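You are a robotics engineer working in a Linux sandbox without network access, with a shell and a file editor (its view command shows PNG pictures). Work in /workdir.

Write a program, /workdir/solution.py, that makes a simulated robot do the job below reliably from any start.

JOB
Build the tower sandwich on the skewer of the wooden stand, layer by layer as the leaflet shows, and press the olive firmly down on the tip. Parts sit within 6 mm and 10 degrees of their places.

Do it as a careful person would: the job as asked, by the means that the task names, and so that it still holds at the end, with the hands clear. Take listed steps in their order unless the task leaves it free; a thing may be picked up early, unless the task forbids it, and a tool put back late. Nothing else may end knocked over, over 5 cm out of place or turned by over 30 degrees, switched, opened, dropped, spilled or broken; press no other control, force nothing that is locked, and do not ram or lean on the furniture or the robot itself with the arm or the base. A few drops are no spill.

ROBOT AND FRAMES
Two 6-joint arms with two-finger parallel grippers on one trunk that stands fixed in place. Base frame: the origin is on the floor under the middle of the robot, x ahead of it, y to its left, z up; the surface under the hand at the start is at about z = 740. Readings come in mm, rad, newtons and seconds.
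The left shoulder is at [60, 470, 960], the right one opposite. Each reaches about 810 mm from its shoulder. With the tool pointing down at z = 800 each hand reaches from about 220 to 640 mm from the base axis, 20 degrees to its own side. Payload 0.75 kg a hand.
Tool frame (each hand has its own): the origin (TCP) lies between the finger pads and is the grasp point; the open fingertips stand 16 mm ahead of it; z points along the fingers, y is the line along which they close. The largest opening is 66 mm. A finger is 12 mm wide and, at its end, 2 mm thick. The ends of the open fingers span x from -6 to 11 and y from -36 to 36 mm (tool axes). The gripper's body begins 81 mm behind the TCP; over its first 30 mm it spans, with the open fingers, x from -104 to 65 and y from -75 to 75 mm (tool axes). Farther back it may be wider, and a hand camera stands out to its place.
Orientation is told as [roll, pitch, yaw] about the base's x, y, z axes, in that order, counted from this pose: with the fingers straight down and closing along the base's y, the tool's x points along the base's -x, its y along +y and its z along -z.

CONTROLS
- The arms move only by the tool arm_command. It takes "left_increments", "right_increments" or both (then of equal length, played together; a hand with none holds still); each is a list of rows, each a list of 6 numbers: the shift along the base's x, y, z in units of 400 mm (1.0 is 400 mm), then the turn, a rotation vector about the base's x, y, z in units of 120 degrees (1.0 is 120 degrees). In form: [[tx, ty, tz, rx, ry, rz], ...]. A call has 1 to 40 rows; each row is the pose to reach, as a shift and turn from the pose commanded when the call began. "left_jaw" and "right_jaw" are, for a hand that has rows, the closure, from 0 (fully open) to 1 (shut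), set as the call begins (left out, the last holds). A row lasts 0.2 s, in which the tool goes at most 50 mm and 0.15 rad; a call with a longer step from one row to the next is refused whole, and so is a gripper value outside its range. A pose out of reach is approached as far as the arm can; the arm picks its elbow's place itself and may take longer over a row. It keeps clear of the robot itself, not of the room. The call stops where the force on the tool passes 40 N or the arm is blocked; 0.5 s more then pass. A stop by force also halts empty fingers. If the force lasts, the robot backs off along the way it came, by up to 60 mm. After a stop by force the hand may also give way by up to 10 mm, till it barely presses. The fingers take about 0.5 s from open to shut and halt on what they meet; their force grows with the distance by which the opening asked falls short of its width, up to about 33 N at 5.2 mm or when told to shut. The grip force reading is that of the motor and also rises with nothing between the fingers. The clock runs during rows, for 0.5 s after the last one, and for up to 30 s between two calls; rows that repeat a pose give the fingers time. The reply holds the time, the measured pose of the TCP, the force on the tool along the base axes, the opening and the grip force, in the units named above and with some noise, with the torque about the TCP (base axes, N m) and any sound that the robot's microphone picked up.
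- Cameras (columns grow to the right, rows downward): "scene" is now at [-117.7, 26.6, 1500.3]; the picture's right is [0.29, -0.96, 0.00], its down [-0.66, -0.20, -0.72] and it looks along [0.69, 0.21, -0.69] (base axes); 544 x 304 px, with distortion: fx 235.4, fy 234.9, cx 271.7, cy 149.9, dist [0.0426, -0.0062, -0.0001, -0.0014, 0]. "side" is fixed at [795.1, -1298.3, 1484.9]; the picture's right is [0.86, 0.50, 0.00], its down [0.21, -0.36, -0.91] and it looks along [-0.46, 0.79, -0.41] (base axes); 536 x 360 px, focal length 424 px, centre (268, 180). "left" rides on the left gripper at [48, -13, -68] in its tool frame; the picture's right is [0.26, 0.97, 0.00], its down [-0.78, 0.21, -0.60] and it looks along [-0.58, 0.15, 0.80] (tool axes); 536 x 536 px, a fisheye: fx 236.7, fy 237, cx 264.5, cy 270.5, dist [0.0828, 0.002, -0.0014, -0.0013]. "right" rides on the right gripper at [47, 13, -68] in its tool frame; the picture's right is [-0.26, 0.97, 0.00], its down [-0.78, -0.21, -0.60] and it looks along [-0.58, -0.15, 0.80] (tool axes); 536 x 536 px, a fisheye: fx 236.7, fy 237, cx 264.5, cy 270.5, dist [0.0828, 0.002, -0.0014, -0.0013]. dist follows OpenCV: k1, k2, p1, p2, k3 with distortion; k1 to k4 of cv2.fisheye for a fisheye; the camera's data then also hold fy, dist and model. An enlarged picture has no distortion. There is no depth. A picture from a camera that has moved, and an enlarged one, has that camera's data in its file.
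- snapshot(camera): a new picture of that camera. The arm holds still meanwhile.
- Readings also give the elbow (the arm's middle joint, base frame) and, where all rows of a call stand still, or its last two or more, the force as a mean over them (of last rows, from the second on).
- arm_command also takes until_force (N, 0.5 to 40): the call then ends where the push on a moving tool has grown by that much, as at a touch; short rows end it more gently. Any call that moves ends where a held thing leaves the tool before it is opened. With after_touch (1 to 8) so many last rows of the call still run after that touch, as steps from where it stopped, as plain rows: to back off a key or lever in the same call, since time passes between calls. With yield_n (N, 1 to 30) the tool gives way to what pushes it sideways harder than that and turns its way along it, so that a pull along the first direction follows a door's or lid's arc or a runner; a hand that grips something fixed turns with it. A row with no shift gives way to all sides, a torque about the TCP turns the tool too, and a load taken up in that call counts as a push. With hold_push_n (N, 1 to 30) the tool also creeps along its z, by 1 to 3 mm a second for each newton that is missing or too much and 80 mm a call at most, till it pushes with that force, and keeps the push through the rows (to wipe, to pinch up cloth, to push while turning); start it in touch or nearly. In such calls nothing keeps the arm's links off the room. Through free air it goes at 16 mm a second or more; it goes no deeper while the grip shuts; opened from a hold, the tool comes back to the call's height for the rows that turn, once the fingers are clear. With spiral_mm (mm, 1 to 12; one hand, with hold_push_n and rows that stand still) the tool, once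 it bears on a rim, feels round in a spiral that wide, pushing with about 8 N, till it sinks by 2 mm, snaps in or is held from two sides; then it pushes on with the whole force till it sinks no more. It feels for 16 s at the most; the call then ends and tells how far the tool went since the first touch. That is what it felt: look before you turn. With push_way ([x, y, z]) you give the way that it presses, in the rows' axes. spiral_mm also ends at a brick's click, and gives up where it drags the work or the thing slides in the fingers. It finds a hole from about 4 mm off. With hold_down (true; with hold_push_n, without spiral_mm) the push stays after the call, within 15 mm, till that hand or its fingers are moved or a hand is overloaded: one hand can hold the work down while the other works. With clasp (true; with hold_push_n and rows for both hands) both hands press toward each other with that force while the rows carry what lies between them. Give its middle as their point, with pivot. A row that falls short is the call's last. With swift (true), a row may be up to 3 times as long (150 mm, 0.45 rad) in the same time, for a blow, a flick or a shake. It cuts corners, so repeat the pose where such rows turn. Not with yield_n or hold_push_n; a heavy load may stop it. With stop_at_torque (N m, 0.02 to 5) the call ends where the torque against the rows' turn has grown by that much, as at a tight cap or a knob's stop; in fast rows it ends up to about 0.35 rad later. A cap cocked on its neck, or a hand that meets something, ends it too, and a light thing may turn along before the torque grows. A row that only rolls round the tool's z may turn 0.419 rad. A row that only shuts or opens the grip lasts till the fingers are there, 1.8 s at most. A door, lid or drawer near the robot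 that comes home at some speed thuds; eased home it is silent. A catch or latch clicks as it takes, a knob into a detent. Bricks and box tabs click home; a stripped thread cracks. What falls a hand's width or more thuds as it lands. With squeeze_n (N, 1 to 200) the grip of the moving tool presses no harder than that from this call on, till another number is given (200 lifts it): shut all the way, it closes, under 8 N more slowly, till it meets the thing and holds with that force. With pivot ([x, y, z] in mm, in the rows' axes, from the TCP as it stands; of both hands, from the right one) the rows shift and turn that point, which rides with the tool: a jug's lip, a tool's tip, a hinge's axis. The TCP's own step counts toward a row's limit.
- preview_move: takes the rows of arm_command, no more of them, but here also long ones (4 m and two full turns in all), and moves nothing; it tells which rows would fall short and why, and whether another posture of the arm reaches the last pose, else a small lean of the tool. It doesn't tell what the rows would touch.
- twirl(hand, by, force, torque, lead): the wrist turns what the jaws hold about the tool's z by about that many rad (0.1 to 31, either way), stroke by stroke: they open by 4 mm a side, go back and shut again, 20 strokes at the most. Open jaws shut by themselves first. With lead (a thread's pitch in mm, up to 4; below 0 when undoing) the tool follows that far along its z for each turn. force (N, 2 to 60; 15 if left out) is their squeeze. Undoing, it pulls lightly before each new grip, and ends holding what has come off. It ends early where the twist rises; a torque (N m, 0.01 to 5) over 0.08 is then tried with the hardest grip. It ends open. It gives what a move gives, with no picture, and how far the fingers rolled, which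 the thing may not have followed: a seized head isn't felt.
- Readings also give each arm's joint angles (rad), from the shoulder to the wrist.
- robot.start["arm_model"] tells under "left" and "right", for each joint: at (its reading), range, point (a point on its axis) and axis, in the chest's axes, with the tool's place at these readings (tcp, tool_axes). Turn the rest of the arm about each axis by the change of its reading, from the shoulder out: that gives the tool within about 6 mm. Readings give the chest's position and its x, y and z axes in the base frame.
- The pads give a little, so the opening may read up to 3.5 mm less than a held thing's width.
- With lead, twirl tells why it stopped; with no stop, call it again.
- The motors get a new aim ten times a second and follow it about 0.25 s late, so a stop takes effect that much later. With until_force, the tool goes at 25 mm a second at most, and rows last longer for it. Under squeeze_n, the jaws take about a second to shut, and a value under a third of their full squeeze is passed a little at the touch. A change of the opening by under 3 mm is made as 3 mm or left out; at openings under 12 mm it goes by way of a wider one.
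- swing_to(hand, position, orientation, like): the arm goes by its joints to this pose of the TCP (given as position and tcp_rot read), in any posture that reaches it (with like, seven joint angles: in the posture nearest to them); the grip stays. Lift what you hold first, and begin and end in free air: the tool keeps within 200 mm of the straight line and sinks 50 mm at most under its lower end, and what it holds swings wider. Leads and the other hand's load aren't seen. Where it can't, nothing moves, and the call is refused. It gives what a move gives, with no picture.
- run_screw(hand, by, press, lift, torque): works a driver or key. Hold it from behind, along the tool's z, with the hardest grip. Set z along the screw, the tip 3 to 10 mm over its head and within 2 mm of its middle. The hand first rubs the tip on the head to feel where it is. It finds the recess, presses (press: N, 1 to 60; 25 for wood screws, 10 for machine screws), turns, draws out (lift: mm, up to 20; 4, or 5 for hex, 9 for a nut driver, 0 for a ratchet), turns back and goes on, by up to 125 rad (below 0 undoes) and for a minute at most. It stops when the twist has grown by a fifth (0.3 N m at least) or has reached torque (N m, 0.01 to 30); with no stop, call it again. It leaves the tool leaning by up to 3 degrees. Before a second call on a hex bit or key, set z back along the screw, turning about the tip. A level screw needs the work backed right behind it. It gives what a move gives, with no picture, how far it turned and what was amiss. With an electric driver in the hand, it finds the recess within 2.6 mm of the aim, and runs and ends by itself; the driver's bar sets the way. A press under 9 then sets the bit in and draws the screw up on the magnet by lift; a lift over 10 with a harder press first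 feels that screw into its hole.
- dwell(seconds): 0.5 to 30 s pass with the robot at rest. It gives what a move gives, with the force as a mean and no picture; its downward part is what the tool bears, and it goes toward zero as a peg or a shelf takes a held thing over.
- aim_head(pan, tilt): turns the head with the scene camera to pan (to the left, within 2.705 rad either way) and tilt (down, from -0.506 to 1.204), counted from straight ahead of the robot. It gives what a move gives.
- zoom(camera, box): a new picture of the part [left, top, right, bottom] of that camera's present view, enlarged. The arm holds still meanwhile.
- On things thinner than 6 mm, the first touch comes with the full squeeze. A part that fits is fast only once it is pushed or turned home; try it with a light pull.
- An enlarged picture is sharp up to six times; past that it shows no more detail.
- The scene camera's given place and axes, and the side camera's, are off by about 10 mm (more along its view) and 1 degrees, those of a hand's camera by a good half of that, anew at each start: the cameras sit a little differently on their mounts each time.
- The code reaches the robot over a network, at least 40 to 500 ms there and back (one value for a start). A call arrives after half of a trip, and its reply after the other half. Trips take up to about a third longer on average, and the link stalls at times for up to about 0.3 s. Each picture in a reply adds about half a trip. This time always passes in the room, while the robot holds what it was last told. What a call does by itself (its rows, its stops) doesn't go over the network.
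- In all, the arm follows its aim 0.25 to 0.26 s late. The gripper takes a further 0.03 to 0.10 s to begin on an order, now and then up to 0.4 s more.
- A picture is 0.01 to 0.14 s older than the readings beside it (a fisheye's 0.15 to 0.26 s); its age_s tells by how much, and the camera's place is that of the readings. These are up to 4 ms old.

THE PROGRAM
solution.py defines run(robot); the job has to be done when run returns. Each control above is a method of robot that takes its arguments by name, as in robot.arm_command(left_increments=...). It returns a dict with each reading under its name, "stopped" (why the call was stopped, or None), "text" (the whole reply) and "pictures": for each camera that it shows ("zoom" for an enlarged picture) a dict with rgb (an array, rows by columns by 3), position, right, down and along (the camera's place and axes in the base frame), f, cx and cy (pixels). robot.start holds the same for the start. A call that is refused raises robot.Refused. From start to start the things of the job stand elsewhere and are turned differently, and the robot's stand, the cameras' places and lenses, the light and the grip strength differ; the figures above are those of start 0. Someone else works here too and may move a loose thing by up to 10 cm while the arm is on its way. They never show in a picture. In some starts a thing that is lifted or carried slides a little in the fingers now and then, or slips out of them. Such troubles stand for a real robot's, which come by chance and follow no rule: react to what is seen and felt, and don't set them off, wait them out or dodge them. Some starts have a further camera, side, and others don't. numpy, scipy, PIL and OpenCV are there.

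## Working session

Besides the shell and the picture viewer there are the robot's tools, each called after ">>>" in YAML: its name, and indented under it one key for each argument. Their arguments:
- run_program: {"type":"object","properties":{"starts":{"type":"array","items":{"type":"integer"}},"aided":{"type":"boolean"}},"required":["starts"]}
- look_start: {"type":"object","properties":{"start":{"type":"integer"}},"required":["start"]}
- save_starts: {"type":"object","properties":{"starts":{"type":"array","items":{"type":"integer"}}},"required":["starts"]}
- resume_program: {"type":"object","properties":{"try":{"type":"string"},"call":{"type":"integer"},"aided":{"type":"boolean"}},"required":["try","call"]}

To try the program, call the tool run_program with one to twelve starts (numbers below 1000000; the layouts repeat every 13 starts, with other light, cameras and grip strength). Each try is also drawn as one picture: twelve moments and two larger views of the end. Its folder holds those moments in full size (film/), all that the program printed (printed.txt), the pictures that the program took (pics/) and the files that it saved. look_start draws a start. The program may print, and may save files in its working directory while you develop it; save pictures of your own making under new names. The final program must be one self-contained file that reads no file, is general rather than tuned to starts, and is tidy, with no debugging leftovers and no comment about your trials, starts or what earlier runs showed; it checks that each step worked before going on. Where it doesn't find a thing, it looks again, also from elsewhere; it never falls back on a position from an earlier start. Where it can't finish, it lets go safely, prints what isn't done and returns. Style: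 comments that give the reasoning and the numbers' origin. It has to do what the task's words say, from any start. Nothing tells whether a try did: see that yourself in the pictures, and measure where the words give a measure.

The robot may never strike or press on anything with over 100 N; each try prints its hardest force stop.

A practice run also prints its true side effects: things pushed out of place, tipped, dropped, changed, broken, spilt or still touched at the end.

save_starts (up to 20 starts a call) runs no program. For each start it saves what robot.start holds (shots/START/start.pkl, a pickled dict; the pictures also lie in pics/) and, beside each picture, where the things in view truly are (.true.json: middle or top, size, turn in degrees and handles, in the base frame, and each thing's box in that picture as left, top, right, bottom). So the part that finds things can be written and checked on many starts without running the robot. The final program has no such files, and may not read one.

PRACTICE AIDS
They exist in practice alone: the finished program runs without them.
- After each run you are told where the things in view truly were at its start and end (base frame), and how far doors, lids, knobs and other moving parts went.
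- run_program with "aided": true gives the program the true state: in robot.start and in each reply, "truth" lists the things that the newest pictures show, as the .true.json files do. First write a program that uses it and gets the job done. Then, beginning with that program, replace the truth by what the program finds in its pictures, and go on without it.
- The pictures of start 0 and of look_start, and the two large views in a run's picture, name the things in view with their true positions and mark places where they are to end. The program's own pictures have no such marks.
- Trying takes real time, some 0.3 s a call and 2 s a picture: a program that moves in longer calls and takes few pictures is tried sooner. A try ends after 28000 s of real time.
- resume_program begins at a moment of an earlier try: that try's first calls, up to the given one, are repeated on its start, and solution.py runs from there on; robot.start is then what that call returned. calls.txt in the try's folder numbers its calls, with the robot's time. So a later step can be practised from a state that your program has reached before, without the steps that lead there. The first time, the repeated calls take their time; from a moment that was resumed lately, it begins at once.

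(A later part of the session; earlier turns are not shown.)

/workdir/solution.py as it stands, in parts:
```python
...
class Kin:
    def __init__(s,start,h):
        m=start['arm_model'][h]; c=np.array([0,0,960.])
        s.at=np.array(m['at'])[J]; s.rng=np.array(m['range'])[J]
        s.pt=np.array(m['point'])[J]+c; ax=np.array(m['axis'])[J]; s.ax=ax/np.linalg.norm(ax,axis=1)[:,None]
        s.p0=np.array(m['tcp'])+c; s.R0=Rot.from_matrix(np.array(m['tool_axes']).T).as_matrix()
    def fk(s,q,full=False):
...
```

View /workdir/dev/out/m.png

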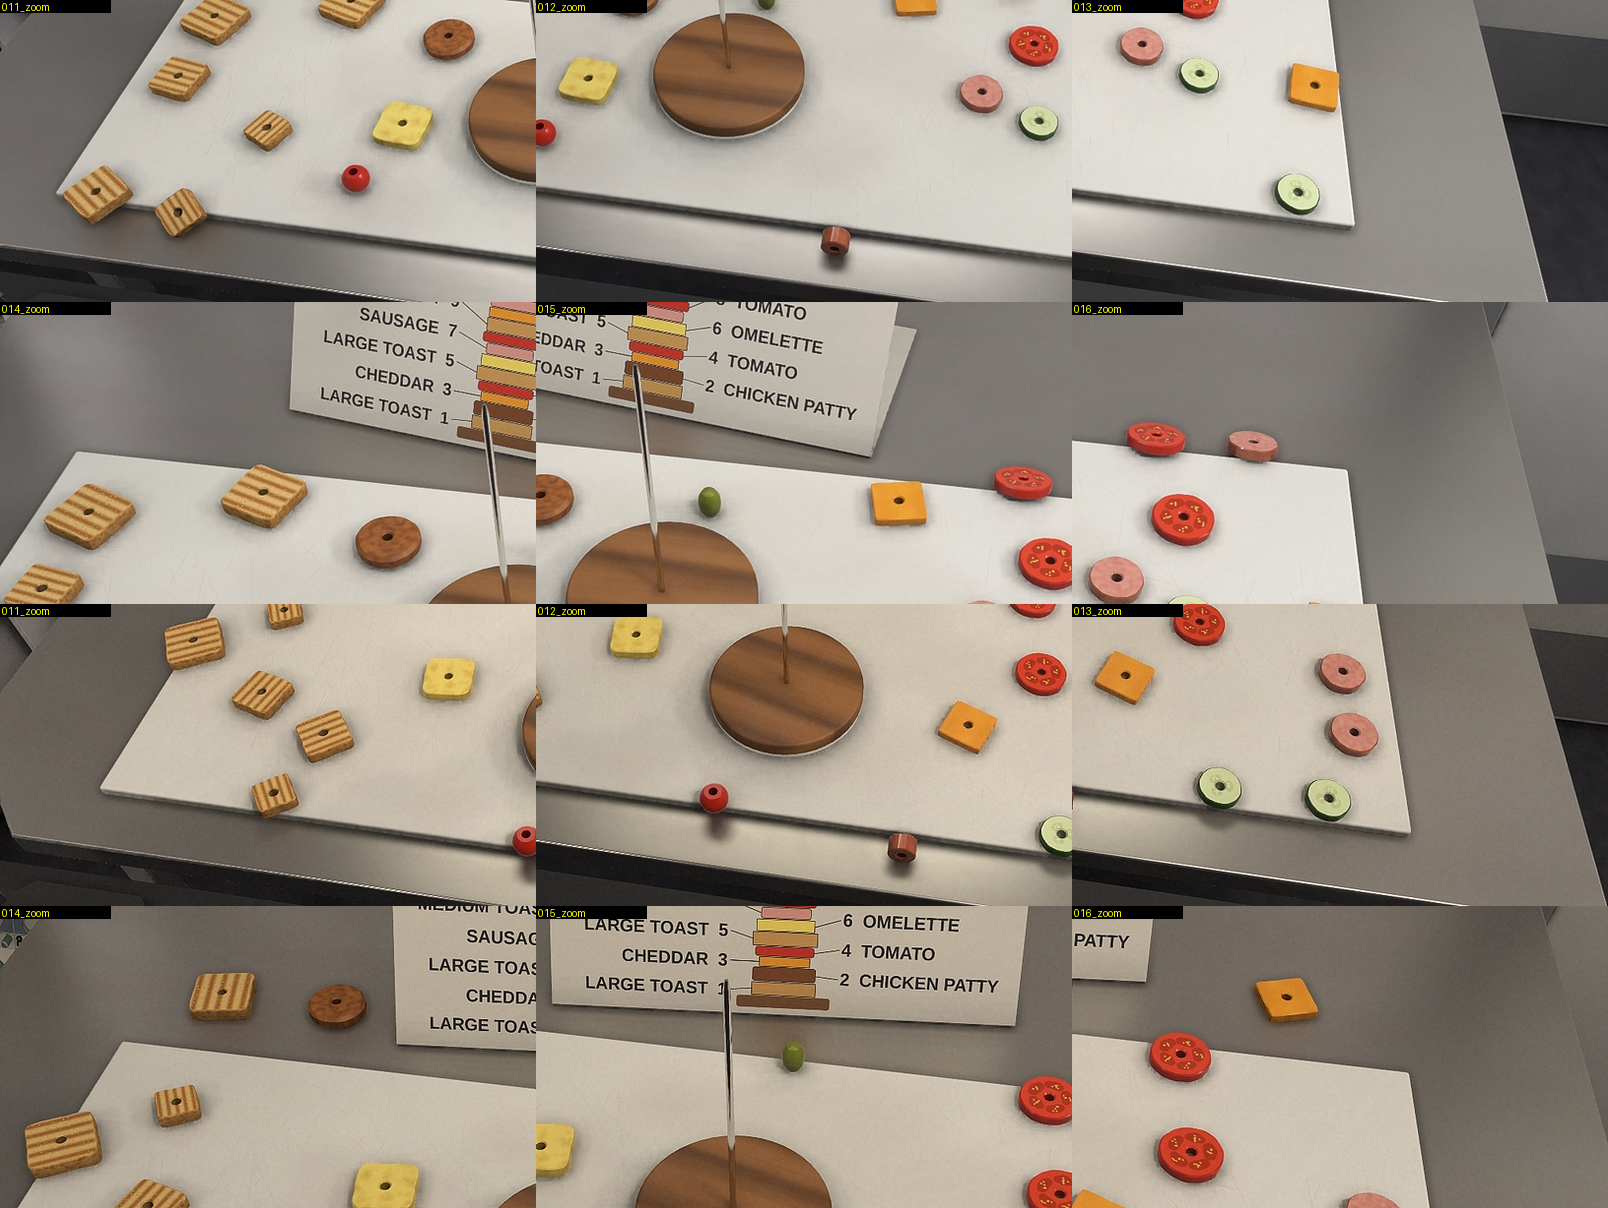

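```bash
cd /workdir
mkdir -p dev/parts; cat > dev/parts/p1_geom.py <<'E'


# ---------------------------------------------------------------- geometry

UP = np.array([0.0, 0.0, 1.0])
TOOL_DOWN = np.diag([-1.0, 1.0, -1.0])  # the tool's axes at roll = pitch = yaw = 0


def turn(axis, angle):
    """Rotation matrix (or a stack of them) about coordinate axis 0, 1 or 2."""
    angle = np.asarray(angle, float)
    i, j = (axis + 1) % 3, (axis + 2) % 3
    matrix = np.zeros(angle.shape + (3, 3))
    matrix[..., axis, axis] = 1
    matrix[..., i, i] = matrix[..., j, j] = np.cos(angle)
    matrix[..., j, i] = np.sin(angle)
    matrix[..., i, j] = -np.sin(angle)
    return matrix


def from_rotvec(vector):
    return cv2.Rodrigues(np.array(vector, float))[0]


def to_rotvec(matrix):
    return Rotation.from_matrix(matrix).as_rotvec()


def pose(rotation=np.eye(3), position=(0, 0, 0)):
    """4 x 4 pose (or a stack of them)."""
    result = np.zeros(np.shape(rotation)[:-2] + (4, 4))
    result[..., :3, :3], result[..., :3, 3], result[..., 3, 3] = rotation, position, 1
    return result


def shifted(frame, shift):
    return pose(frame[:3, :3], frame[:3, 3] + shift)


def nudged(frame, step):
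    """The pose after a shift step[:3] and a turn step[3:] about its own origin."""
    return pose(from_rotvec(step[3:6]) @ frame[:3, :3], frame[:3, 3] + step[:3])


def gap(start, end):
    """The step for nudged() that leads from one pose to another."""
    return np.r_[end[:3, 3] - start[:3, 3], to_rotvec(end[:3, :3] @ start[:3, :3].T)]


def place(frame, points):
    """Points given in a frame (or a stack of frames), in the frame's parent."""
    return points @ np.swapaxes(frame[..., :3, :3], -1, -2) + frame[..., None, :3, 3]


def unit(vectors):
    return vectors / np.linalg.norm(vectors, axis=-1, keepdims=True)


def angle_between(a, b):
    return np.arccos(np.clip(np.sum(unit(a) * unit(b), axis=-1), -1, 1))


def leaning(yaw, lean):
    """Tool axes with the fingers leaning from straight down toward the heading yaw."""
    return turn(2, yaw) @ turn(1, -lean) @ TOOL_DOWN


class Chain:
    """One arm's kinematics, with sizes and ranges taken from robot.start["arm_model"].

    Its own six angles: heading, upper arm's rise, elbow's bend, forearm's roll,
    wrist's bend, hand's roll. The last three axes meet, so the inverse is closed.
    """

    AXES = (2, 1, 1, 0, 1, 0)
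    SENSE = np.array([1, -1, 1, 1, 1, 1])
    READINGS = [0, 1, 3, 4, 5, 6]  # the third of the seven readings is a fixed joint
    LINK_TO_TOOL = np.array([[0.0, 0, 1], [0, 1, 0], [-1, 0, 0]])

    def __init__(self, model, chest):
        points = np.array(model["point"])[[1, 3, 5]] + chest
        tcp = np.array(model["tcp"]) + chest
        self.shoulder = points[0]
        self.lengths = np.linalg.norm(np.diff(np.vstack([points, tcp]), axis=0), axis=1)
        at = np.array(model["at"])[self.READINGS]
        angles = self.inverse(pose(np.array(model["tool_axes"]).T, tcp))
        given_axes = np.array(model["axis"])[self.READINGS]
        self.sign = np.sign(np.sum(self.links(angles)[2] * given_axes, axis=1))
        self.zero = angles - self.sign * at
        ranges = np.array(model["range"])[self.READINGS]
        self.low, self.high = np.sort(self.zero + self.sign * ranges.T, axis=0)

    def from_readings(self, readings):
        return self.zero + self.sign * np.array(readings)[self.READINGS]

    def links(self, angles):
        """Tool pose, a point on each joint's axis, and the axes; angles may be a stack."""
        rotation, point, points, axes = np.eye(3), self.shoulder, [], []
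        reach = (0, self.lengths[0], self.lengths[1], 0, 0, self.lengths[2])
        for joint, axis in enumerate(self.AXES):
            rotation = rotation @ turn(axis, self.SENSE[joint] * angles[..., joint])
            axes.append(self.SENSE[joint] * rotation[..., axis])
            points.append(np.broadcast_to(point, axes[-1].shape))
            point = point + reach[joint] * rotation[..., 0]
        return pose(rotation @ self.LINK_TO_TOOL, point), np.stack(points, -2), np.stack(axes, -2)

    def forward(self, angles):
        return self.links(angles)[0]

    def inverse(self, tool):
        """Elbow-up angles with the wrist bent downward; NaN where out of reach."""
        upper, fore, hand = self.lengths
        wrist = tool[..., :3, 3] - hand * tool[..., :3, 2] - self.shoulder
        span = np.linalg.norm(wrist, axis=-1)
        cosine = (span ** 2 - upper ** 2 - fore ** 2) / (2 * upper * fore)
        bend = np.arccos(np.where(np.abs(cosine) <= 1, cosine, np.nan))
        heading = np.arctan2(wrist[..., 1], wrist[..., 0])
        rise = (np.arcsin(wrist[..., 2] / span)
                + np.arctan2(fore * np.sin(bend), upper + fore * np.cos(bend)))
        forearm = turn(2, heading) @ turn(1, bend - rise)
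        rest = np.swapaxes(forearm, -1, -2) @ tool[..., :3, :3] @ self.LINK_TO_TOOL.T
        return np.stack([heading, rise, bend, np.arctan2(rest[..., 1, 0], -rest[..., 2, 0]),
                         np.arccos(np.clip(rest[..., 0, 0], -1, 1)),
                         np.arctan2(rest[..., 0, 1], rest[..., 0, 2])], axis=-1)

    def levers(self, angles):
        """Lever (m) of the hand's weight about each joint, which makes it sag."""
        tool, points, axes = self.links(angles)
        middle = (tool[..., :3, 3] + points[..., 5, :]) / 2
        return np.sum(axes * np.cross(middle[..., None, :] - points, -UP), axis=-1) / 1000
E
cat > dev/parts/p0_head.py <<'E'
"""Build the tower sandwich on the skewer. Lengths are in mm, angles in rad."""

import cv2
import numpy as np
from scipy import ndimage
from scipy.optimize import least_squares, linear_sum_assignment
from scipy.spatial.transform import Rotation
E
cat > dev/t1.py <<'E'
import pickle,sys
exec(open('/workdir/dev/parts/p0_head.py').read()+open('/workdir/dev/parts/p1_geom.py').read())
np.set_printoptions(precision=3,suppress=True,linewidth=200)
d=pickle.load(open('runs/004_start0/log.pkl','rb'))
for h in('left','right'):
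    c=Chain(d['start']['arm_model'][h],np.array(d['start']['chest position']))
    print(c.lengths,c.sign,c.zero,'\n',c.low,c.high)
    E=[]
    for L in d['log'][::3]:
        T=pose(Rotation.from_euler('xyz',L[h+'_tcp_rot']).as_matrix()@TOOL_DOWN,L[h+'_position'])
        q=c.from_readings(L[h+'_joint angles']); E.append(np.r_[gap(c.forward(q),T),c.inverse(T)-q])
    print(np.mean(E,0),'\n',np.std(E,0))
E
python3 dev/t1.py
```

```text
[305.881 299.979 199.713] [-1. -1.  1. -1.  1. -1.] [-0.     1.375 -0.196  0.001 -0.001 -0.001] 
 [-3.054  0.153 -0.161 -3.054 -1.833 -3.055] [3.054 3.19  2.911 3.055 2.198 3.053]
[ 0.112  0.124  0.162 -0.001 -0.     0.     0.001  0.    -0.    -0.001  0.     0.001] 
 [0.247 0.194 0.307 0.001 0.001 0.001 0.001 0.001 0.001 0.001 0.001 0.001]
[305.889 299.96  199.713] [ 1. -1.  1.  1.  1.  1.] [ 0.     1.375 -0.196 -0.001 -0.001  0.001] 
 [-3.054  0.153 -0.161 -3.055 -1.833 -3.053] [3.054 3.19  2.911 3.054 2.198 3.055]
[ 0.052  0.178  0.173  0.001 -0.     0.     0.     0.    -0.     0.001 -0.    -0.   ] 
 [0.211 0.236 0.309 0.001 0.001 0.001 0.001 0.001 0.001 0.001 0.001 0.001]
```

```bash
cd /workdir; cat > dev/parts/p2_picture.py <<'E'


# ---------------------------------------------------------------- pictures

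def tint_of(rgb):
    """A camera's colour cast: board, table and walls are all grey or white."""
    pixels = rgb.reshape(-1, 3).astype(float)
    pixels = pixels[(pixels.min(axis=1) > 80) & (pixels.max(axis=1) < 245)]
    tint = np.median(pixels / pixels.mean(axis=1, keepdims=True), axis=0)
    return tint.astype(np.float32)


class Picture:
    """A picture without colour cast, with its lens and the camera's pose."""

    def __init__(self, data, tint):
        rgb = data["rgb"].astype(np.float32)
        # Burnt-out white has lost the cast, so it must not be corrected.
        burnt = np.clip((rgb.max(axis=2, keepdims=True) - 245) / 10, 0, 1)
        burnt *= np.clip((rgb.min(axis=2, keepdims=True) - 200) / 20, 0, 1)
        self.rgb = rgb / tint * (1 - burnt) + burnt * rgb.mean(axis=2, keepdims=True)
        u, _, vt = np.linalg.svd(np.array([data["right"], data["down"], data["along"]]).T)
        self.given = pose(u @ vt, data["position"])  # as the robot believes it
        self.frame = self.given  # as calibrated
        self.focal = np.array([data["f"], data.get("fy", data["f"])])
        self.centre = np.array([data["cx"], data["cy"]])
        self.model = data.get("model")
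        self.dist = np.array(data.get("dist", []), float)
        self.size = np.array(self.rgb.shape[1::-1])

    def lens(self, local):
        """Pixels of points in the camera's own axes."""
        if self.model == "fisheye":
            radius = np.hypot(local[:, 0], local[:, 1]) + 1e-9
            theta = np.arctan2(radius, local[:, 2])
            bent = theta * np.polyval(np.r_[self.dist[::-1], 1], theta ** 2)
            flat = local[:, :2] * (bent / radius)[:, None]
        else:
            flat = local[:, :2] / np.maximum(local[:, 2:], 1e-3)
            if self.model == "radial":
                flat = cv2.projectPoints(np.c_[flat, np.ones(len(flat))], np.zeros(3),
                                         np.zeros(3), np.eye(3), self.dist)[0][:, 0]
        return flat * self.focal + self.centre

    def project(self, points):
        return self.lens((np.atleast_2d(points) - self.frame[:3, 3]) @ self.frame[:3, :3])

    def bearings(self, pixels):
        """Unit rays of pixels in the camera's own axes."""
        flat = (np.atleast_2d(pixels) - self.centre) / self.focal
        if self.model == "fisheye":
            theta = bent = np.linalg.norm(flat, axis=1) + 1e-9
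            for _ in range(12):
                theta = bent / np.polyval(np.r_[self.dist[::-1], 1], theta ** 2)
            return np.c_[flat * (np.sin(theta) / bent)[:, None], np.cos(theta)]
        if self.model == "radial":
            flat = cv2.undistortPoints(flat[:, None], np.eye(3), self.dist)[:, 0]
        return unit(np.c_[flat, np.ones(len(flat))])

    def rays(self, pixels):
        return self.bearings(pixels) @ self.frame[:3, :3].T

    def on_level(self, pixels, height):
        """Where the pixels' rays meet a level plane."""
        rays, eye = self.rays(pixels), self.frame[:3, 3]
        return eye + rays * ((height - eye[2]) / np.minimum(rays[:, 2:], -1e-6))

    def shows(self, pixels, margin=0):
        inside = np.all((pixels >= margin) & (pixels <= self.size - 1 - margin), axis=1)
        if self.model == "fisheye":  # its image circle ends about 285 px from the middle
            inside &= np.linalg.norm(pixels - self.centre, axis=1) < 280 - margin
        return inside

    def sample(self, pixels, image=None):
        """Interpolated values at an array of pixels whose last axis is (column, row)."""
        grid = np.asarray(pixels, np.float32)
        grid = grid if grid.ndim == 3 else grid[None]
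        values = cv2.remap(self.rgb if image is None else image, grid[..., 0], grid[..., 1],
                           cv2.INTER_LINEAR, borderMode=cv2.BORDER_REPLICATE)
        return values if np.ndim(pixels) == 3 else values[0]

    @cached_property
    def smooth(self):
        return cv2.GaussianBlur(self.rgb, (0, 0), 0.8)

    @cached_property
    def vividness(self):
        """Saturation, damped in the dark: food is vivid; board, shadows and robot are not."""
        top = self.smooth.max(axis=2)
        return (top - self.smooth.min(axis=2)) / (top + 40)


def stitch(wide, tiles):
    """One sharp picture of the table, from the scene camera's place but looking straight down.

    At the table one pixel is one millimetre. The tiles' exposure is matched to the wide view.
    """
    eye = wide.given[:3, 3]
    size = (WORK_Y[1] - WORK_Y[0], WORK_X[1] - WORK_X[0])
    mosaic = Picture({"rgb": np.zeros((size[1], size[0], 3)), "position": eye,
                      "right": [0, -1, 0], "down": [-1, 0, 0], "along": [0, 0, -1],
                      "f": eye[2] - BOARD_Z, "cx": WORK_Y[1] - eye[1], "cy": WORK_X[1] - eye[0]},
                     np.ones(3, np.float32))
    columns, rows = np.meshgrid(np.arange(size[0]), np.arange(size[1]))
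    rays = mosaic.rays(np.c_[columns.ravel(), rows.ravel()])
    coarse = wide.lens(rays.reshape(*rows.shape, 3)[::10, ::10].reshape(-1, 3) @ wide.given[:3, :3])
    total, weights = np.zeros_like(mosaic.rgb), np.zeros(rows.shape, np.float32)
    for tile in tiles:
        pixels = tile.lens(rays @ tile.given[:3, :3]).reshape(*rows.shape, 2)
        weight = np.clip(np.minimum(pixels, tile.size - 1 - pixels).min(axis=2) - 1, 0, 40)
        warped = tile.sample(pixels)
        shared = weight[::10, ::10].ravel() > 0
        if shared.any():
            level = wide.sample(coarse[shared]).sum(axis=1) + 1
            gain = np.median(level / (warped[::10, ::10].reshape(-1, 3)[shared].sum(axis=1) + 1))
            total += warped * (gain * weight[..., None])
            weights += weight
    mosaic.rgb = (total / np.maximum(weights, 1e-3)[..., None]).astype(np.float32)
    return mosaic
E
cat > dev/parts/p0_head.py <<'E'
"""Build the tower sandwich on the skewer. Lengths are in mm, angles in rad."""

from collections import namedtuple
from functools import cached_property

import cv2
import numpy as np
from scipy import ndimage
from scipy.optimize import least_squares, linear_sum_assignment
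from scipy.spatial.transform import Rotation

TABLE_Z = 740.0  # given with the job
BOARD_Z = TABLE_Z + 12  # the cutting board is 12 mm thick
WORK_X, WORK_Y = (180, 880), (-540, 760)  # the part of the table that the hands can reach
E
cat > dev/load.py <<'E'
import glob,pickle,sys,json,os,time
_src=''.join(open(f).read() for f in sorted(glob.glob('/workdir/dev/parts/p*.py')))
open('/tmp/joined.py','w').write(_src)
exec(compile(_src,'/tmp/joined.py','exec'))
np.set_printoptions(precision=2,suppress=True,linewidth=220)
def save(img,name='m'): cv2.imwrite(f'/workdir/dev/out/{name}.png',np.clip(img,0,255).astype(np.uint8)[...,::-1] if img.ndim==3 else np.clip(img,0,255).astype(np.uint8))
def truth(s):
    seen={}
    for f in glob.glob(f'/workdir/shots/{s%13}/pics/*.true.json'):
        for t in json.load(open(f))['things']: seen[(t['name'],tuple(t['centre']))]=t
    return list(seen.values())
E
cat > dev/t2.py <<'E'
exec(open('/workdir/dev/load.py').read())
ims=[]
for s in (5,10):
    d=pickle.load(open(f'runs/005_start{s}/log.pkl','rb')); P=[p['pic'] for p in d['pics']]
    tint=tint_of(P[0]['rgb']); t=time.time(); m=stitch(Picture(P[0],tint),[Picture(p,tint) for p in P[1:]]); print(tint,time.time()-t)
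    ims.append(m.rgb); ims.append(np.repeat(m.vividness[...,None],3,2)*700)
    lab,n=ndimage.label(ndimage.binary_fill_holes(m.vividness>.17))
    for i in range(1,n+1):
        M=lab==i
        if M.sum()<200: continue
        c=np.median(m.rgb[ndimage.binary_erosion(M,iterations=3)],0) if ndimage.binary_erosion(M,iterations=3).any() else np.zeros(3)
        X=m.on_level(np.array(ndimage.center_of_mass(M))[::-1],757)[0]
        nm=[t['name'] for t in truth(s) if np.hypot(*(X[:2]-t['centre'][:2]))<35]
        hsv=cv2.cvtColor(np.float32(c)[None,None],cv2.COLOR_RGB2HSV)[0,0]
        print(X[:2].round(),M.sum(),c.round(),hsv,nm)
save(cv2.resize(np.vstack([np.hstack(ims[:2]),np.hstack(ims[2:])]),None,fx=.6,fy=.6,interpolation=cv2.INTER_AREA))
E
python3 dev/t2.py | sed 's/  */ /g'
```

```text
[1.06 1. 0.93] 1.0780248641967773
[749. 138.] 8914 [189. 140. 81.] [ 33.12 0.57 188.62] []
[696. 518.] 4305 [175. 129. 74.] [ 33.03 0.58 174.68] ['large toast square']
[698. 407.] 2975 [133. 82. 46.] [ 25.31 0.66 132.72] ['chicken patty']
[ 682. -201.] 2681 [234. 156. 51.] [ 34.4 0.78 234.05] ['cheddar square']
[632. 121.] 1504 [125. 112. 92.] [ 37.25 0.26 124.59] []
[ 601. -110.] 2521 [212. 75. 53.] [ 8.65 0.75 211.73] ['tomato round']
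[549. 505.] 1747 [176. 129. 71.] [ 32.86 0.6 175.86] []
[492. 584.] 4146 [181. 137. 80.] [ 33.91 0.56 180.65] ['large toast square']
[ 495. -118.] 2415 [209. 73. 49.] [ 9.01 0.77 209.26] ['tomato round']
[441. 133.] 20048 [135. 96. 64.] [ 26.86 0.53 135.32] ['wooden skewer stand']
[483. 300.] 3055 [234. 211. 111.] [ 49.02 0.53 233.67] ['omelette square']
[ 454. -253.] 1674 [217. 149. 134.] [ 10.47 0.38 216.62] ['sausage round']
[433. 482.] 2802 [180. 135. 78.] [ 33.61 0.56 179.56] ['medium toast square']
[419. -48.] 2391 [240. 163. 62.] [ 34.05 0.74 240.2 ] ['cheddar square']
[392. 400.] 2632 [184. 140. 82.] [ 33.81 0.55 183.77] ['medium toast square']
[ 385. -257.] 1641 [220. 153. 140.] [ 10.27 0.37 219.74] ['sausage round']
[316. 421.] 1594 [176. 131. 76.] [ 32.95 0.57 175.59] ['small toast square']
[ 313. -229.] 903 [212. 231. 179.] [ 81.17 0.22 230.5 ] ['cucumber round']
[ 310. -138.] 862 [214. 231. 180.] [ 80.39 0.22 231.08] ['cucumber round']
[304. 176.] 720 [159. 37. 27.] [ 4.56 0.83 159.38] []
[280. 1.] 650 [146. 79. 57.] [ 14.87 0.61 145.92] []
[1.02 1. 0.98] 0.9475576877593994
[761. 264.] 11134 [199. 148. 81.] [ 34.05 0.59 199.35] []
[ 616. -169.] 1317 [221. 156. 143.] [ 10.09 0.35 221.09] ['sausage round']
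[613. -87.] 1785 [211. 85. 68.] [ 7.14 0.68 211.15] ['tomato round']
[568. 434.] 3898 [204. 155. 91.] [ 33.92 0.56 204.12] ['large toast square']
[573. 16.] 2383 [255. 175. 60.] [ 35.22 0.77 255.44] ['cheddar square']
[551. 173.] 501 [108. 116. 48.] [ 67.04 0.59 115.86] []
[532. 315.] 2674 [161. 101. 59.] [ 24.64 0.63 160.64] ['chicken patty']
[523. 572.] 3873 [193. 145. 85.] [ 33.5 0.56 192.84] ['large toast square']
[ 525. -111.] 2336 [231. 82. 58.] [ 8.53 0.75 230.52] ['tomato round']
[445. 191.] 19170 [149. 105. 70.] [ 26.25 0.53 148.68] ['wooden skewer stand']
[454. -60.] 1607 [235. 163. 149.] [ 9.85 0.37 235.31] ['sausage round']
[437. 571.] 2714 [190. 143. 82.] [ 33.38 0.57 190.39] ['medium toast square']
[ 430. -224.] 2352 [257. 177. 63.] [ 35.29 0.76 257.22] ['cheddar square']
[ 427. -116.] 882 [230. 248. 191.] [ 79.16 0.23 247.59] ['cucumber round']
[412. 327.] 2889 [248. 225. 121.] [ 49.28 0.51 248.03] ['omelette square']
[387. 456.] 1588 [193. 147. 86.] [ 34.14 0.56 192.66] []
[344. 351.] 746 [181. 50. 41.] [ 3.75 0.77 180.54] []
[ 315. -203.] 337 [225. 243. 185.] [ 78.97 0.24 243. ] ['cucumber round']
[291. 582.] 2617 [190. 142. 83.] [ 33.02 0.56 189.62] ['medium toast square']
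[283. 497.] 1741 [182. 138. 82.] [ 33.52 0.55 182.07] ['small toast square']
[273. 59.] 631 [153. 81. 59.] [ 14.03 0.61 153.42] []
```

View /workdir/dev/out/m.png

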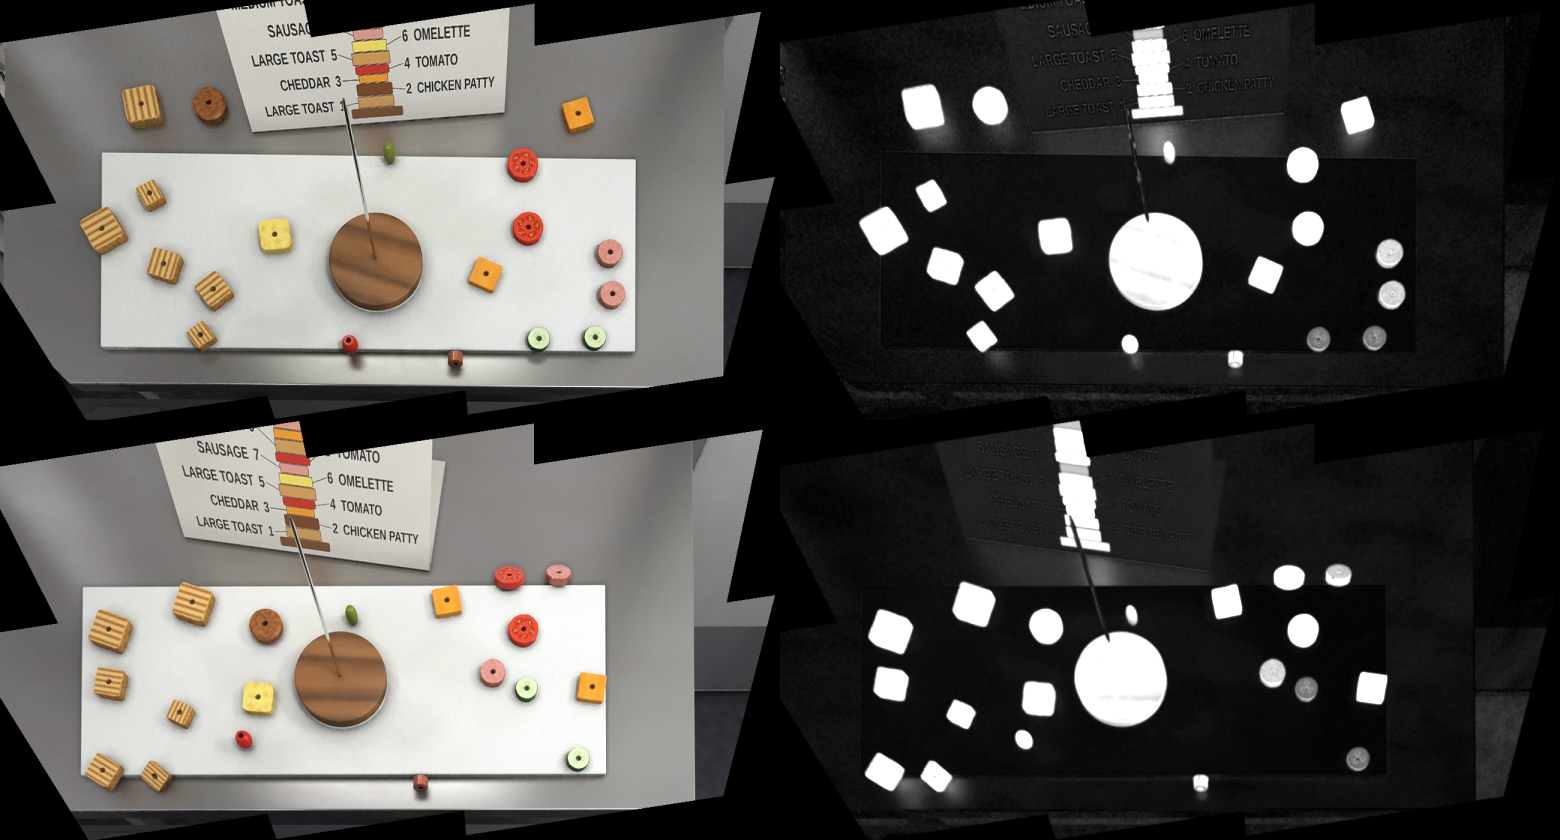

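```bash
cd /workdir; cat > dev/parts/p0_head.py <<'E'
"""Build the tower sandwich on the skewer. Lengths are in mm, angles in rad."""

from collections import Counter, namedtuple
from functools import cache, cached_property

import cv2
import numpy as np
from scipy import ndimage
from scipy.optimize import least_squares, linear_sum_assignment
from scipy.spatial.transform import Rotation

TABLE_Z = 740.0  # given with the job
BOARD_Z = TABLE_Z + 12  # the cutting board is 12 mm thick
WORK_X, WORK_Y = (180, 880), (-540, 760)  # the part of the table that the hands can reach

# Sizes and colours of the things, measured in the cameras' pictures. A thing is a square with
# rounded corners (round where corner = width / 2) whose upper and lower edges are rounded off
# by `bevel` = (across, along its hole). Colour is hue in degrees, saturation, and brightness
# relative to the board.
Kind = namedtuple("Kind", "name width height corner bevel colour")
LARGE_TOAST = Kind("large toast", 55, 12, 5, (1.5, 1.5), (33.5, 0.57, 0.83))
MEDIUM_TOAST = Kind("medium toast", 45, 12, 5, (1.5, 1.5), (33.5, 0.57, 0.83))
SMALL_TOAST = Kind("small toast", 34, 12, 4, (1.5, 1.5), (33.5, 0.57, 0.83))
PATTY = Kind("chicken patty", 54, 13, 27, (2, 2), (25, 0.64, 0.66))
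CHEDDAR = Kind("cheddar", 44, 9, 2, (0.5, 0.5), (34.5, 0.76, 1.08))
TOMATO = Kind("tomato", 50, 9, 25, (1, 1), (8.5, 0.74, 0.96))
OMELETTE = Kind("omelette", 49, 11, 8, (2, 2), (49, 0.52, 1.06))
SAUSAGE = Kind("sausage", 42, 10, 21, (1, 1), (10, 0.37, 1.0))
CUCUMBER = Kind("cucumber", 37, 9, 18.5, (1, 1), (82, 0.25, 1.0))
FRANKFURTER = Kind("frankfurter", 24, 18, 12, (1, 1), (14.5, 0.61, 0.66))
CHERRY = Kind("cherry tomato", 27, 24, 13.5, (8, 12), (4, 0.8, 0.75))
OLIVE = Kind("olive", 19, 27, 9.5, (7, 13.5), (67, 0.59, 0.51))
PLATE = Kind("stand", 150, 14, 75, (2, 2), (26.5, 0.53, 0.62))  # the stand's wooden disc
PLATE_TOP = BOARD_Z + 17
TIP_Z = BOARD_Z + 245

# The leaflet's layers, from the bottom up.
RECIPE = [LARGE_TOAST, PATTY, CHEDDAR, TOMATO, LARGE_TOAST, OMELETTE, SAUSAGE, TOMATO,
          MEDIUM_TOAST, CHEDDAR, SAUSAGE, CUCUMBER, MEDIUM_TOAST, CUCUMBER, SMALL_TOAST,
          FRANKFURTER, SMALL_TOAST, CHERRY, OLIVE]


class Trouble(Exception):
    """A step that did not work."""
E
python3 - <<'E'
p='/workdir/dev/parts/p2_picture.py'; s=open(p).read()
a=s.index('    @cached_property\n    def vividness'); b=s.index('def stitch')
s=s[:a]+'''    @cached_property
    def vivid(self):
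        """Mask of food and wood. Board, steel, shadows and the robot have next to no colour.

        Blurred reflections in the steel reach a saturation of 0.2 and the palest warm food has
        0.3. Cucumber is paler still, but nothing else on the table is green.
        """
        red, green, blue = np.moveaxis(self.smooth, 2, 0)
        top = np.maximum(red, green) + 40  # damps the grain of dark parts
        mask = ((red - np.minimum(green, blue)) / top > 0.235)
        mask |= (green - (red + blue) / 2) / top > 0.07
        return ndimage.binary_opening(mask, np.ones((3, 3)))


'''+s[b:]
open(p,'w').write(s)
E
cat > dev/parts/p3_shapes.py <<'E'


# ---------------------------------------------------------------- finding things

def is_square(kind):
    return kind.corner < kind.width / 2


@cache
def vertices(kind):
    """Points on a thing's convex surface, in its own frame; its hole runs along z."""
    steps = 5 if is_square(kind) else 12
    arc = np.concatenate([np.linspace(0, np.pi / 2, steps) + i * np.pi / 2 for i in range(4)])
    middles = np.repeat([[1, 1], [-1, 1], [-1, -1], [1, -1]], steps, axis=0)
    rings = []
    for slope in np.linspace(0, np.pi / 2, 3 if kind.bevel[1] < 4 else 8):
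        inset = kind.bevel[0] * (1 - np.cos(slope))
        level = kind.height / 2 - kind.bevel[1] * (1 - np.sin(slope))
        ring = (middles * (kind.width / 2 - kind.corner)
                + np.c_[np.cos(arc), np.sin(arc)] * (kind.corner - inset))
        rings += [np.c_[ring, np.full(len(ring), side * level)] for side in (-1, 1)]
    return np.vstack(rings)


class Blob:
    """A connected patch of colour in a picture."""

    def __init__(self, picture, window, mask):
        self.picture, self.window, self.mask = picture, window, mask
        self.corner = np.array([window[1].start, window[0].start])
        self.area = mask.sum()
        self.middle = np.array(ndimage.center_of_mass(mask))[::-1] + self.corner
        self.depth = ndimage.distance_transform_edt(np.pad(mask, 1))[1:-1, 1:-1]
        inner = picture.rgb[window][self.depth > 0.3 * self.depth.max()]
        self.hsv = cv2.cvtColor(np.median(inner, axis=0)[None, None], cv2.COLOR_RGB2HSV)[0, 0]

    def colour_cost(self, kind, white=None):
        """Squared distance from a kind's colour, in units of the cameras' spread."""
        hue, saturation, brightness = kind.colour
        cost = (((self.hsv[0] - hue + 180) % 360 - 180) / (3 + 0.1 * hue)) ** 2
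        cost += ((self.hsv[1] - saturation) / 0.09) ** 2
        return cost + ((np.log(self.hsv[2] / white / brightness) / 0.2) ** 2 if white else 0)

    @cached_property
    def hole(self):
        """Pixel of the middle of the dark hole, or None."""
        value = self.picture.smooth[self.window].max(axis=2)
        inner = self.depth > 0.35 * self.depth.max()
        usual, darkest = np.median(value[inner]), value[inner].min()
        if darkest > 0.62 * usual:
            return None
        weight = np.clip((0.8 * usual - value) / (0.65 * (usual - darkest) - 0.2 * usual), 0, 1)
        parts = ndimage.label(inner & (weight > 0))[0]
        weight *= parts == parts.ravel()[np.argmin(np.where(inner, value, np.inf))]
        return np.array(ndimage.center_of_mass(weight))[::-1] + self.corner

    @cached_property
    def rim(self):
        """Pixels of the outline, each moved to the steepest change of colour across it."""
        contours = cv2.findContours(np.pad(self.mask, 1).astype(np.uint8), cv2.RETR_EXTERNAL,
                                    cv2.CHAIN_APPROX_NONE)[0]
        line = max(contours, key=len)[:, 0] - 1.0 + self.corner
        line = ndimage.gaussian_filter1d(line, 1.5, axis=0, mode="wrap")
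        along = np.roll(line, -2, axis=0) - np.roll(line, 2, axis=0)
        pick = slice(None, None, len(line) // 150 + 1)
        line, normal = line[pick], unit(along[pick, ::-1] * [-1, 1] + 1e-9)
        reach = np.arange(-3.5, 3.6, 0.5)
        profile = self.picture.sample(line[:, None] + normal[:, None] * reach[:, None],
                                      self.picture.smooth)
        slope = np.linalg.norm(profile[:, 2:] - profile[:, :-2], axis=2)
        weight = np.maximum(slope - 0.7 * slope.max(axis=1, keepdims=True), 0) + 1e-9
        line = line + normal * (weight @ reach[1:-1] / weight.sum(axis=1))[:, None]
        sharp = slope.max(axis=1) > 6  # the rim of a reflection is no edge
        return line[sharp & self.picture.shows(line, 5)]


def find_blobs(picture, mask=None, least=60):
    labels = ndimage.label(ndimage.binary_fill_holes(picture.vivid if mask is None else mask))[0]
    patches = [(window, labels[window] == number + 1)
               for number, window in enumerate(ndimage.find_objects(labels))]
    return [Blob(picture, window, patch) for window, patch in patches if patch.sum() >= least]


def outside_hull(points, corners):
    """Signed distance of 2-D points from the convex hull of some corners."""
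    hull = corners[cv2.convexHull(corners.astype(np.float32), returnPoints=False)[:, 0]]
    edges = np.roll(hull, -1, axis=0) - hull
    lengths = np.linalg.norm(edges, axis=1)
    real = lengths > 1e-3
    normals = edges[real, ::-1] * [1, -1] / lengths[real, None]
    return (points @ normals.T - np.sum(normals * hull[real], axis=1)).max(axis=1)


class Outline:
    """Rim pixels of one picture, as rays against which a thing's silhouette is measured."""

    def __init__(self, picture, pixels, near):
        self.eye = picture.frame[:3, 3]
        self.range = np.linalg.norm(near - self.eye)
        ahead = (near - self.eye) / self.range
        across = unit(np.cross(ahead, np.eye(3)[np.argmin(np.abs(ahead))]))
        self.axes = np.array([across, np.cross(ahead, across), ahead]).T
        self.points = self.flatten(picture.rays(pixels))
        # An edge is good to half a pixel, and no thing is shaped truer than to 0.3 mm.
        self.noise = np.hypot(0.5 * self.range / picture.focal[0], 0.3)

    def flatten(self, directions):
        local = directions @ self.axes
        return local[:, :2] * (self.range / np.maximum(local[:, 2:], 1e-3))

    def misses(self, kind, frame):
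        """How far each rim point lies outside the silhouette, in units of its noise."""
        corners = self.flatten(place(frame, vertices(kind)) - self.eye)
        return outside_hull(self.points, corners) / self.noise

    def coverage(self, kind, frame):
        """Share of the silhouette's 16 sectors in which rim points lie on it."""
        offsets = self.points - self.flatten(frame[None, :3, 3] - self.eye)
        offsets = offsets[np.abs(self.misses(kind, frame)) < 2.5]
        return len(set(np.floor(np.arctan2(*offsets.T) * 8 / np.pi))) / 16


def fit_pose(kind, frame, outlines, spread, prior=None):
    """The pose whose silhouettes fit best, and the misfit (0: perfect, over 1: poor).

    `spread` is how far each of the six parts of the pose may be from `prior`.
    """
    prior = frame if prior is None else prior
    spread = np.array(spread, float)
    # Neighbouring rim points err alike, so an outline counts as 30 measurements.
    weights = np.concatenate([np.full(len(o.points), np.sqrt(30 / len(o.points)))
                              for o in outlines])

    def misses(step):
        return np.concatenate([o.misses(kind, nudged(prior, step)) for o in outlines])

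    step, probe = gap(prior, frame), np.array([0.05] * 3 + [0.002] * 3)
    for scale in (12, 8, 5, 3, 2, 2, 1.5, 1.5, 1.5, 1.5):  # outliers count less and less
        miss = misses(step)
        slopes = np.array([misses(step + change) - miss for change in np.diag(probe)]).T / probe
        trust = weights ** 2 / (1 + (miss / scale) ** 2) ** (1 if scale > 2 else 2)
        stiffness = slopes.T @ (slopes * trust[:, None]) + np.diag(spread ** -2)
        damping = np.diag([0.02] * 3 + [20] * 3)
        step = step - np.linalg.solve(stiffness + damping,
                                      slopes.T @ (trust * miss) + step / spread ** 2)
    misfit = np.average(np.log1p(misses(step) ** 2), weights=weights ** 2)
    return nudged(prior, step), misfit


class Piece:
    """A thing of a known kind and its pose; z of the pose runs along the hole."""

    def __init__(self, kind, frame, blob=None):
        self.kind, self.frame, self.blob = kind, frame, blob

    @property
    def middle(self):
        return self.frame[:3, 3]

    @property
    def axis(self):
        return self.frame[:3, 2]

    @property
    def tilt(self):
        return np.arccos(min(abs(self.axis[2]), 1))

    @property
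    def surface(self):
        return place(self.frame, vertices(self.kind))

    def __str__(self):
        return "%s at (%.0f, %.0f, %.0f)" % (self.kind.name, *self.middle)


def explain(blob, kind):
    """The likeliest pose of a thing of this kind that would make the blob, and its cost."""
    picture = blob.picture
    middle = picture.on_level(blob.middle, BOARD_Z + kind.height / 2 - 2)[0]
    outline = Outline(picture, blob.rim, middle)
    yaws = np.arange(6) * np.pi / 12 if is_square(kind) else [0]
    groups = [(0, [pose(turn(2, yaw), middle) for yaw in yaws])]
    if kind.height > 0.6 * kind.width:  # stout things also rest on their sides
        groups.append((1.5, [pose(turn(2, yaw) @ turn(1, np.pi / 2), middle)
                             for yaw in np.arange(8) * np.pi / 8]))
    found = []
    for handicap, starts in groups:
        start = min(starts, key=lambda frame: np.abs(outline.misses(kind, frame)).mean())
        frame, misfit = fit_pose(kind, start, [outline], [30, 30, 2, 0.2, 0.2, 1])
        strain = np.sum((gap(start, frame)[2:5] / [6, 0.3, 0.3]) ** 2)
        found.append((12 * misfit + strain + handicap, Piece(kind, frame, blob)))
    return min(found, key=lambda entry: entry[0])


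def identify(blobs, wanted, white):
    """Share the wanted kinds out among the blobs by colour, size and shape."""
    worst = 45
    costs, pieces = np.full((len(blobs), len(wanted)), worst, float), {}
    for row, blob in enumerate(blobs):
        for kind in dict.fromkeys(wanted):
            cost = blob.colour_cost(kind, white)
            if cost < 25 and len(blob.rim) > 15:
                shape_cost, pieces[row, kind] = explain(blob, kind)
                costs[row, [other == kind for other in wanted]] = min(cost + shape_cost, worst)
    return [pieces[row, wanted[column]] for row, column in zip(*linear_sum_assignment(costs))
            if costs[row, column] < worst]
E
cat > dev/t3.py <<'E'
exec(open('/workdir/dev/load.py').read())
for s in (5,10):
    d=pickle.load(open(f'runs/005_start{s}/log.pkl','rb')); P=[p['pic'] for p in d['pics']]
    tint=tint_of(P[0]['rgb']); m=stitch(Picture(P[0],tint),[Picture(p,tint) for p in P[1:]])
    t=time.time(); B=[b for b in find_blobs(m,least=200) if b.area<6000]; w=np.percentile(m.rgb.mean(2),90)
    for p in identify(B,RECIPE,w):
        print(p,'tilt %.0f'%np.degrees(p.tilt),'col %.1f shape %.1f'%(p.blob.colour_cost(p.kind,w),explain(p.blob,p.kind)[0]),p.blob.hole is not None,[(t['name'],t['tilt']) for t in truth(s) if np.hypot(*(p.middle[:2]-t['centre'][:2]))<35 and (p.kind.name not in t['name'] or t['tilt'])])
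    print(time.time()-t,len(B),w)
E
python3 dev/t3.py
```

```text
large toast at (697, 520, 756) tilt 3 col 0.1 shape 6.9 True []
chicken patty at (699, 407, 756) tilt 2 col 0.2 shape 3.2 True []
cheddar at (686, -201, 754) tilt 3 col 0.1 shape 7.6 True []
olive at (613, 110, 763) tilt 6 col 0.0 shape 1.7 False []
tomato at (602, -110, 755) tilt 0 col 0.1 shape 1.2 True []
small toast at (550, 505, 757) tilt 4 col 0.0 shape 2.8 True []
large toast at (492, 584, 756) tilt 3 col 0.3 shape 3.2 True []
tomato at (497, -119, 755) tilt 0 col 0.3 shape 2.2 True []
omelette at (483, 300, 755) tilt 4 col 0.0 shape 4.3 True []
sausage at (455, -254, 755) tilt 1 col 0.0 shape 7.5 True []
medium toast at (433, 481, 757) tilt 2 col 0.3 shape 3.7 True []
cheddar at (420, -48, 755) tilt 2 col 0.0 shape 1.3 True []
medium toast at (392, 400, 756) tilt 2 col 0.3 shape 2.2 True []
sausage at (386, -258, 755) tilt 1 col 0.0 shape 6.7 True []
small toast at (317, 421, 756) tilt 5 col 0.2 shape 6.6 True []
cucumber at (315, -229, 754) tilt 4 col 0.4 shape 10.8 True []
cucumber at (313, -138, 754) tilt 19 col 0.4 shape 12.8 True []
cherry tomato at (301, 175, 761) tilt 16 col 0.3 shape 8.0 True []
frankfurter at (278, 2, 759) tilt 90 col 0.0 shape 6.2 True []
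1.21928071975708 19 220.89888
tomato at (614, -87, 754) tilt 19 col 0.7 shape 5.6 True [('tomato round', 21)]
sausage at (618, -169, 754) tilt 19 col 0.1 shape 7.8 True [('sausage round', 20)]
large toast at (569, 435, 755) tilt 1 col 0.7 shape 3.1 True []
cheddar at (575, 16, 754) tilt 4 col 0.0 shape 5.5 True []
olive at (544, 172, 763) tilt 4 col 0.1 shape 0.7 False []
chicken patty at (533, 315, 756) tilt 6 col 0.0 shape 2.5 True []
large toast at (524, 573, 755) tilt 2 col 0.3 shape 2.8 True []
tomato at (527, -111, 754) tilt 2 col 0.1 shape 1.4 True []
sausage at (456, -60, 755) tilt 2 col 0.0 shape 7.0 True []
medium toast at (437, 572, 756) tilt 3 col 0.3 shape 1.9 True []
cheddar at (431, -224, 754) tilt 4 col 0.0 shape 5.0 True []
cucumber at (429, -117, 754) tilt 1 col 0.5 shape 11.5 True []
omelette at (413, 328, 755) tilt 2 col 0.0 shape 7.0 True []
small toast at (387, 456, 756) tilt 2 col 0.1 shape 3.3 True []
cherry tomato at (342, 350, 761) tilt 87 col 0.0 shape 12.4 True []
cucumber at (313, -203, 754) tilt 20 col 0.7 shape 12.9 True []
medium toast at (292, 583, 755) tilt 1 col 0.5 shape 6.6 True []
small toast at (284, 497, 756) tilt 20 col 0.2 shape 6.1 True [('small toast square', 28)]
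frankfurter at (272, 59, 759) tilt 88 col 0.3 shape 9.4 True []
1.2702667713165283 20 237.23883
```

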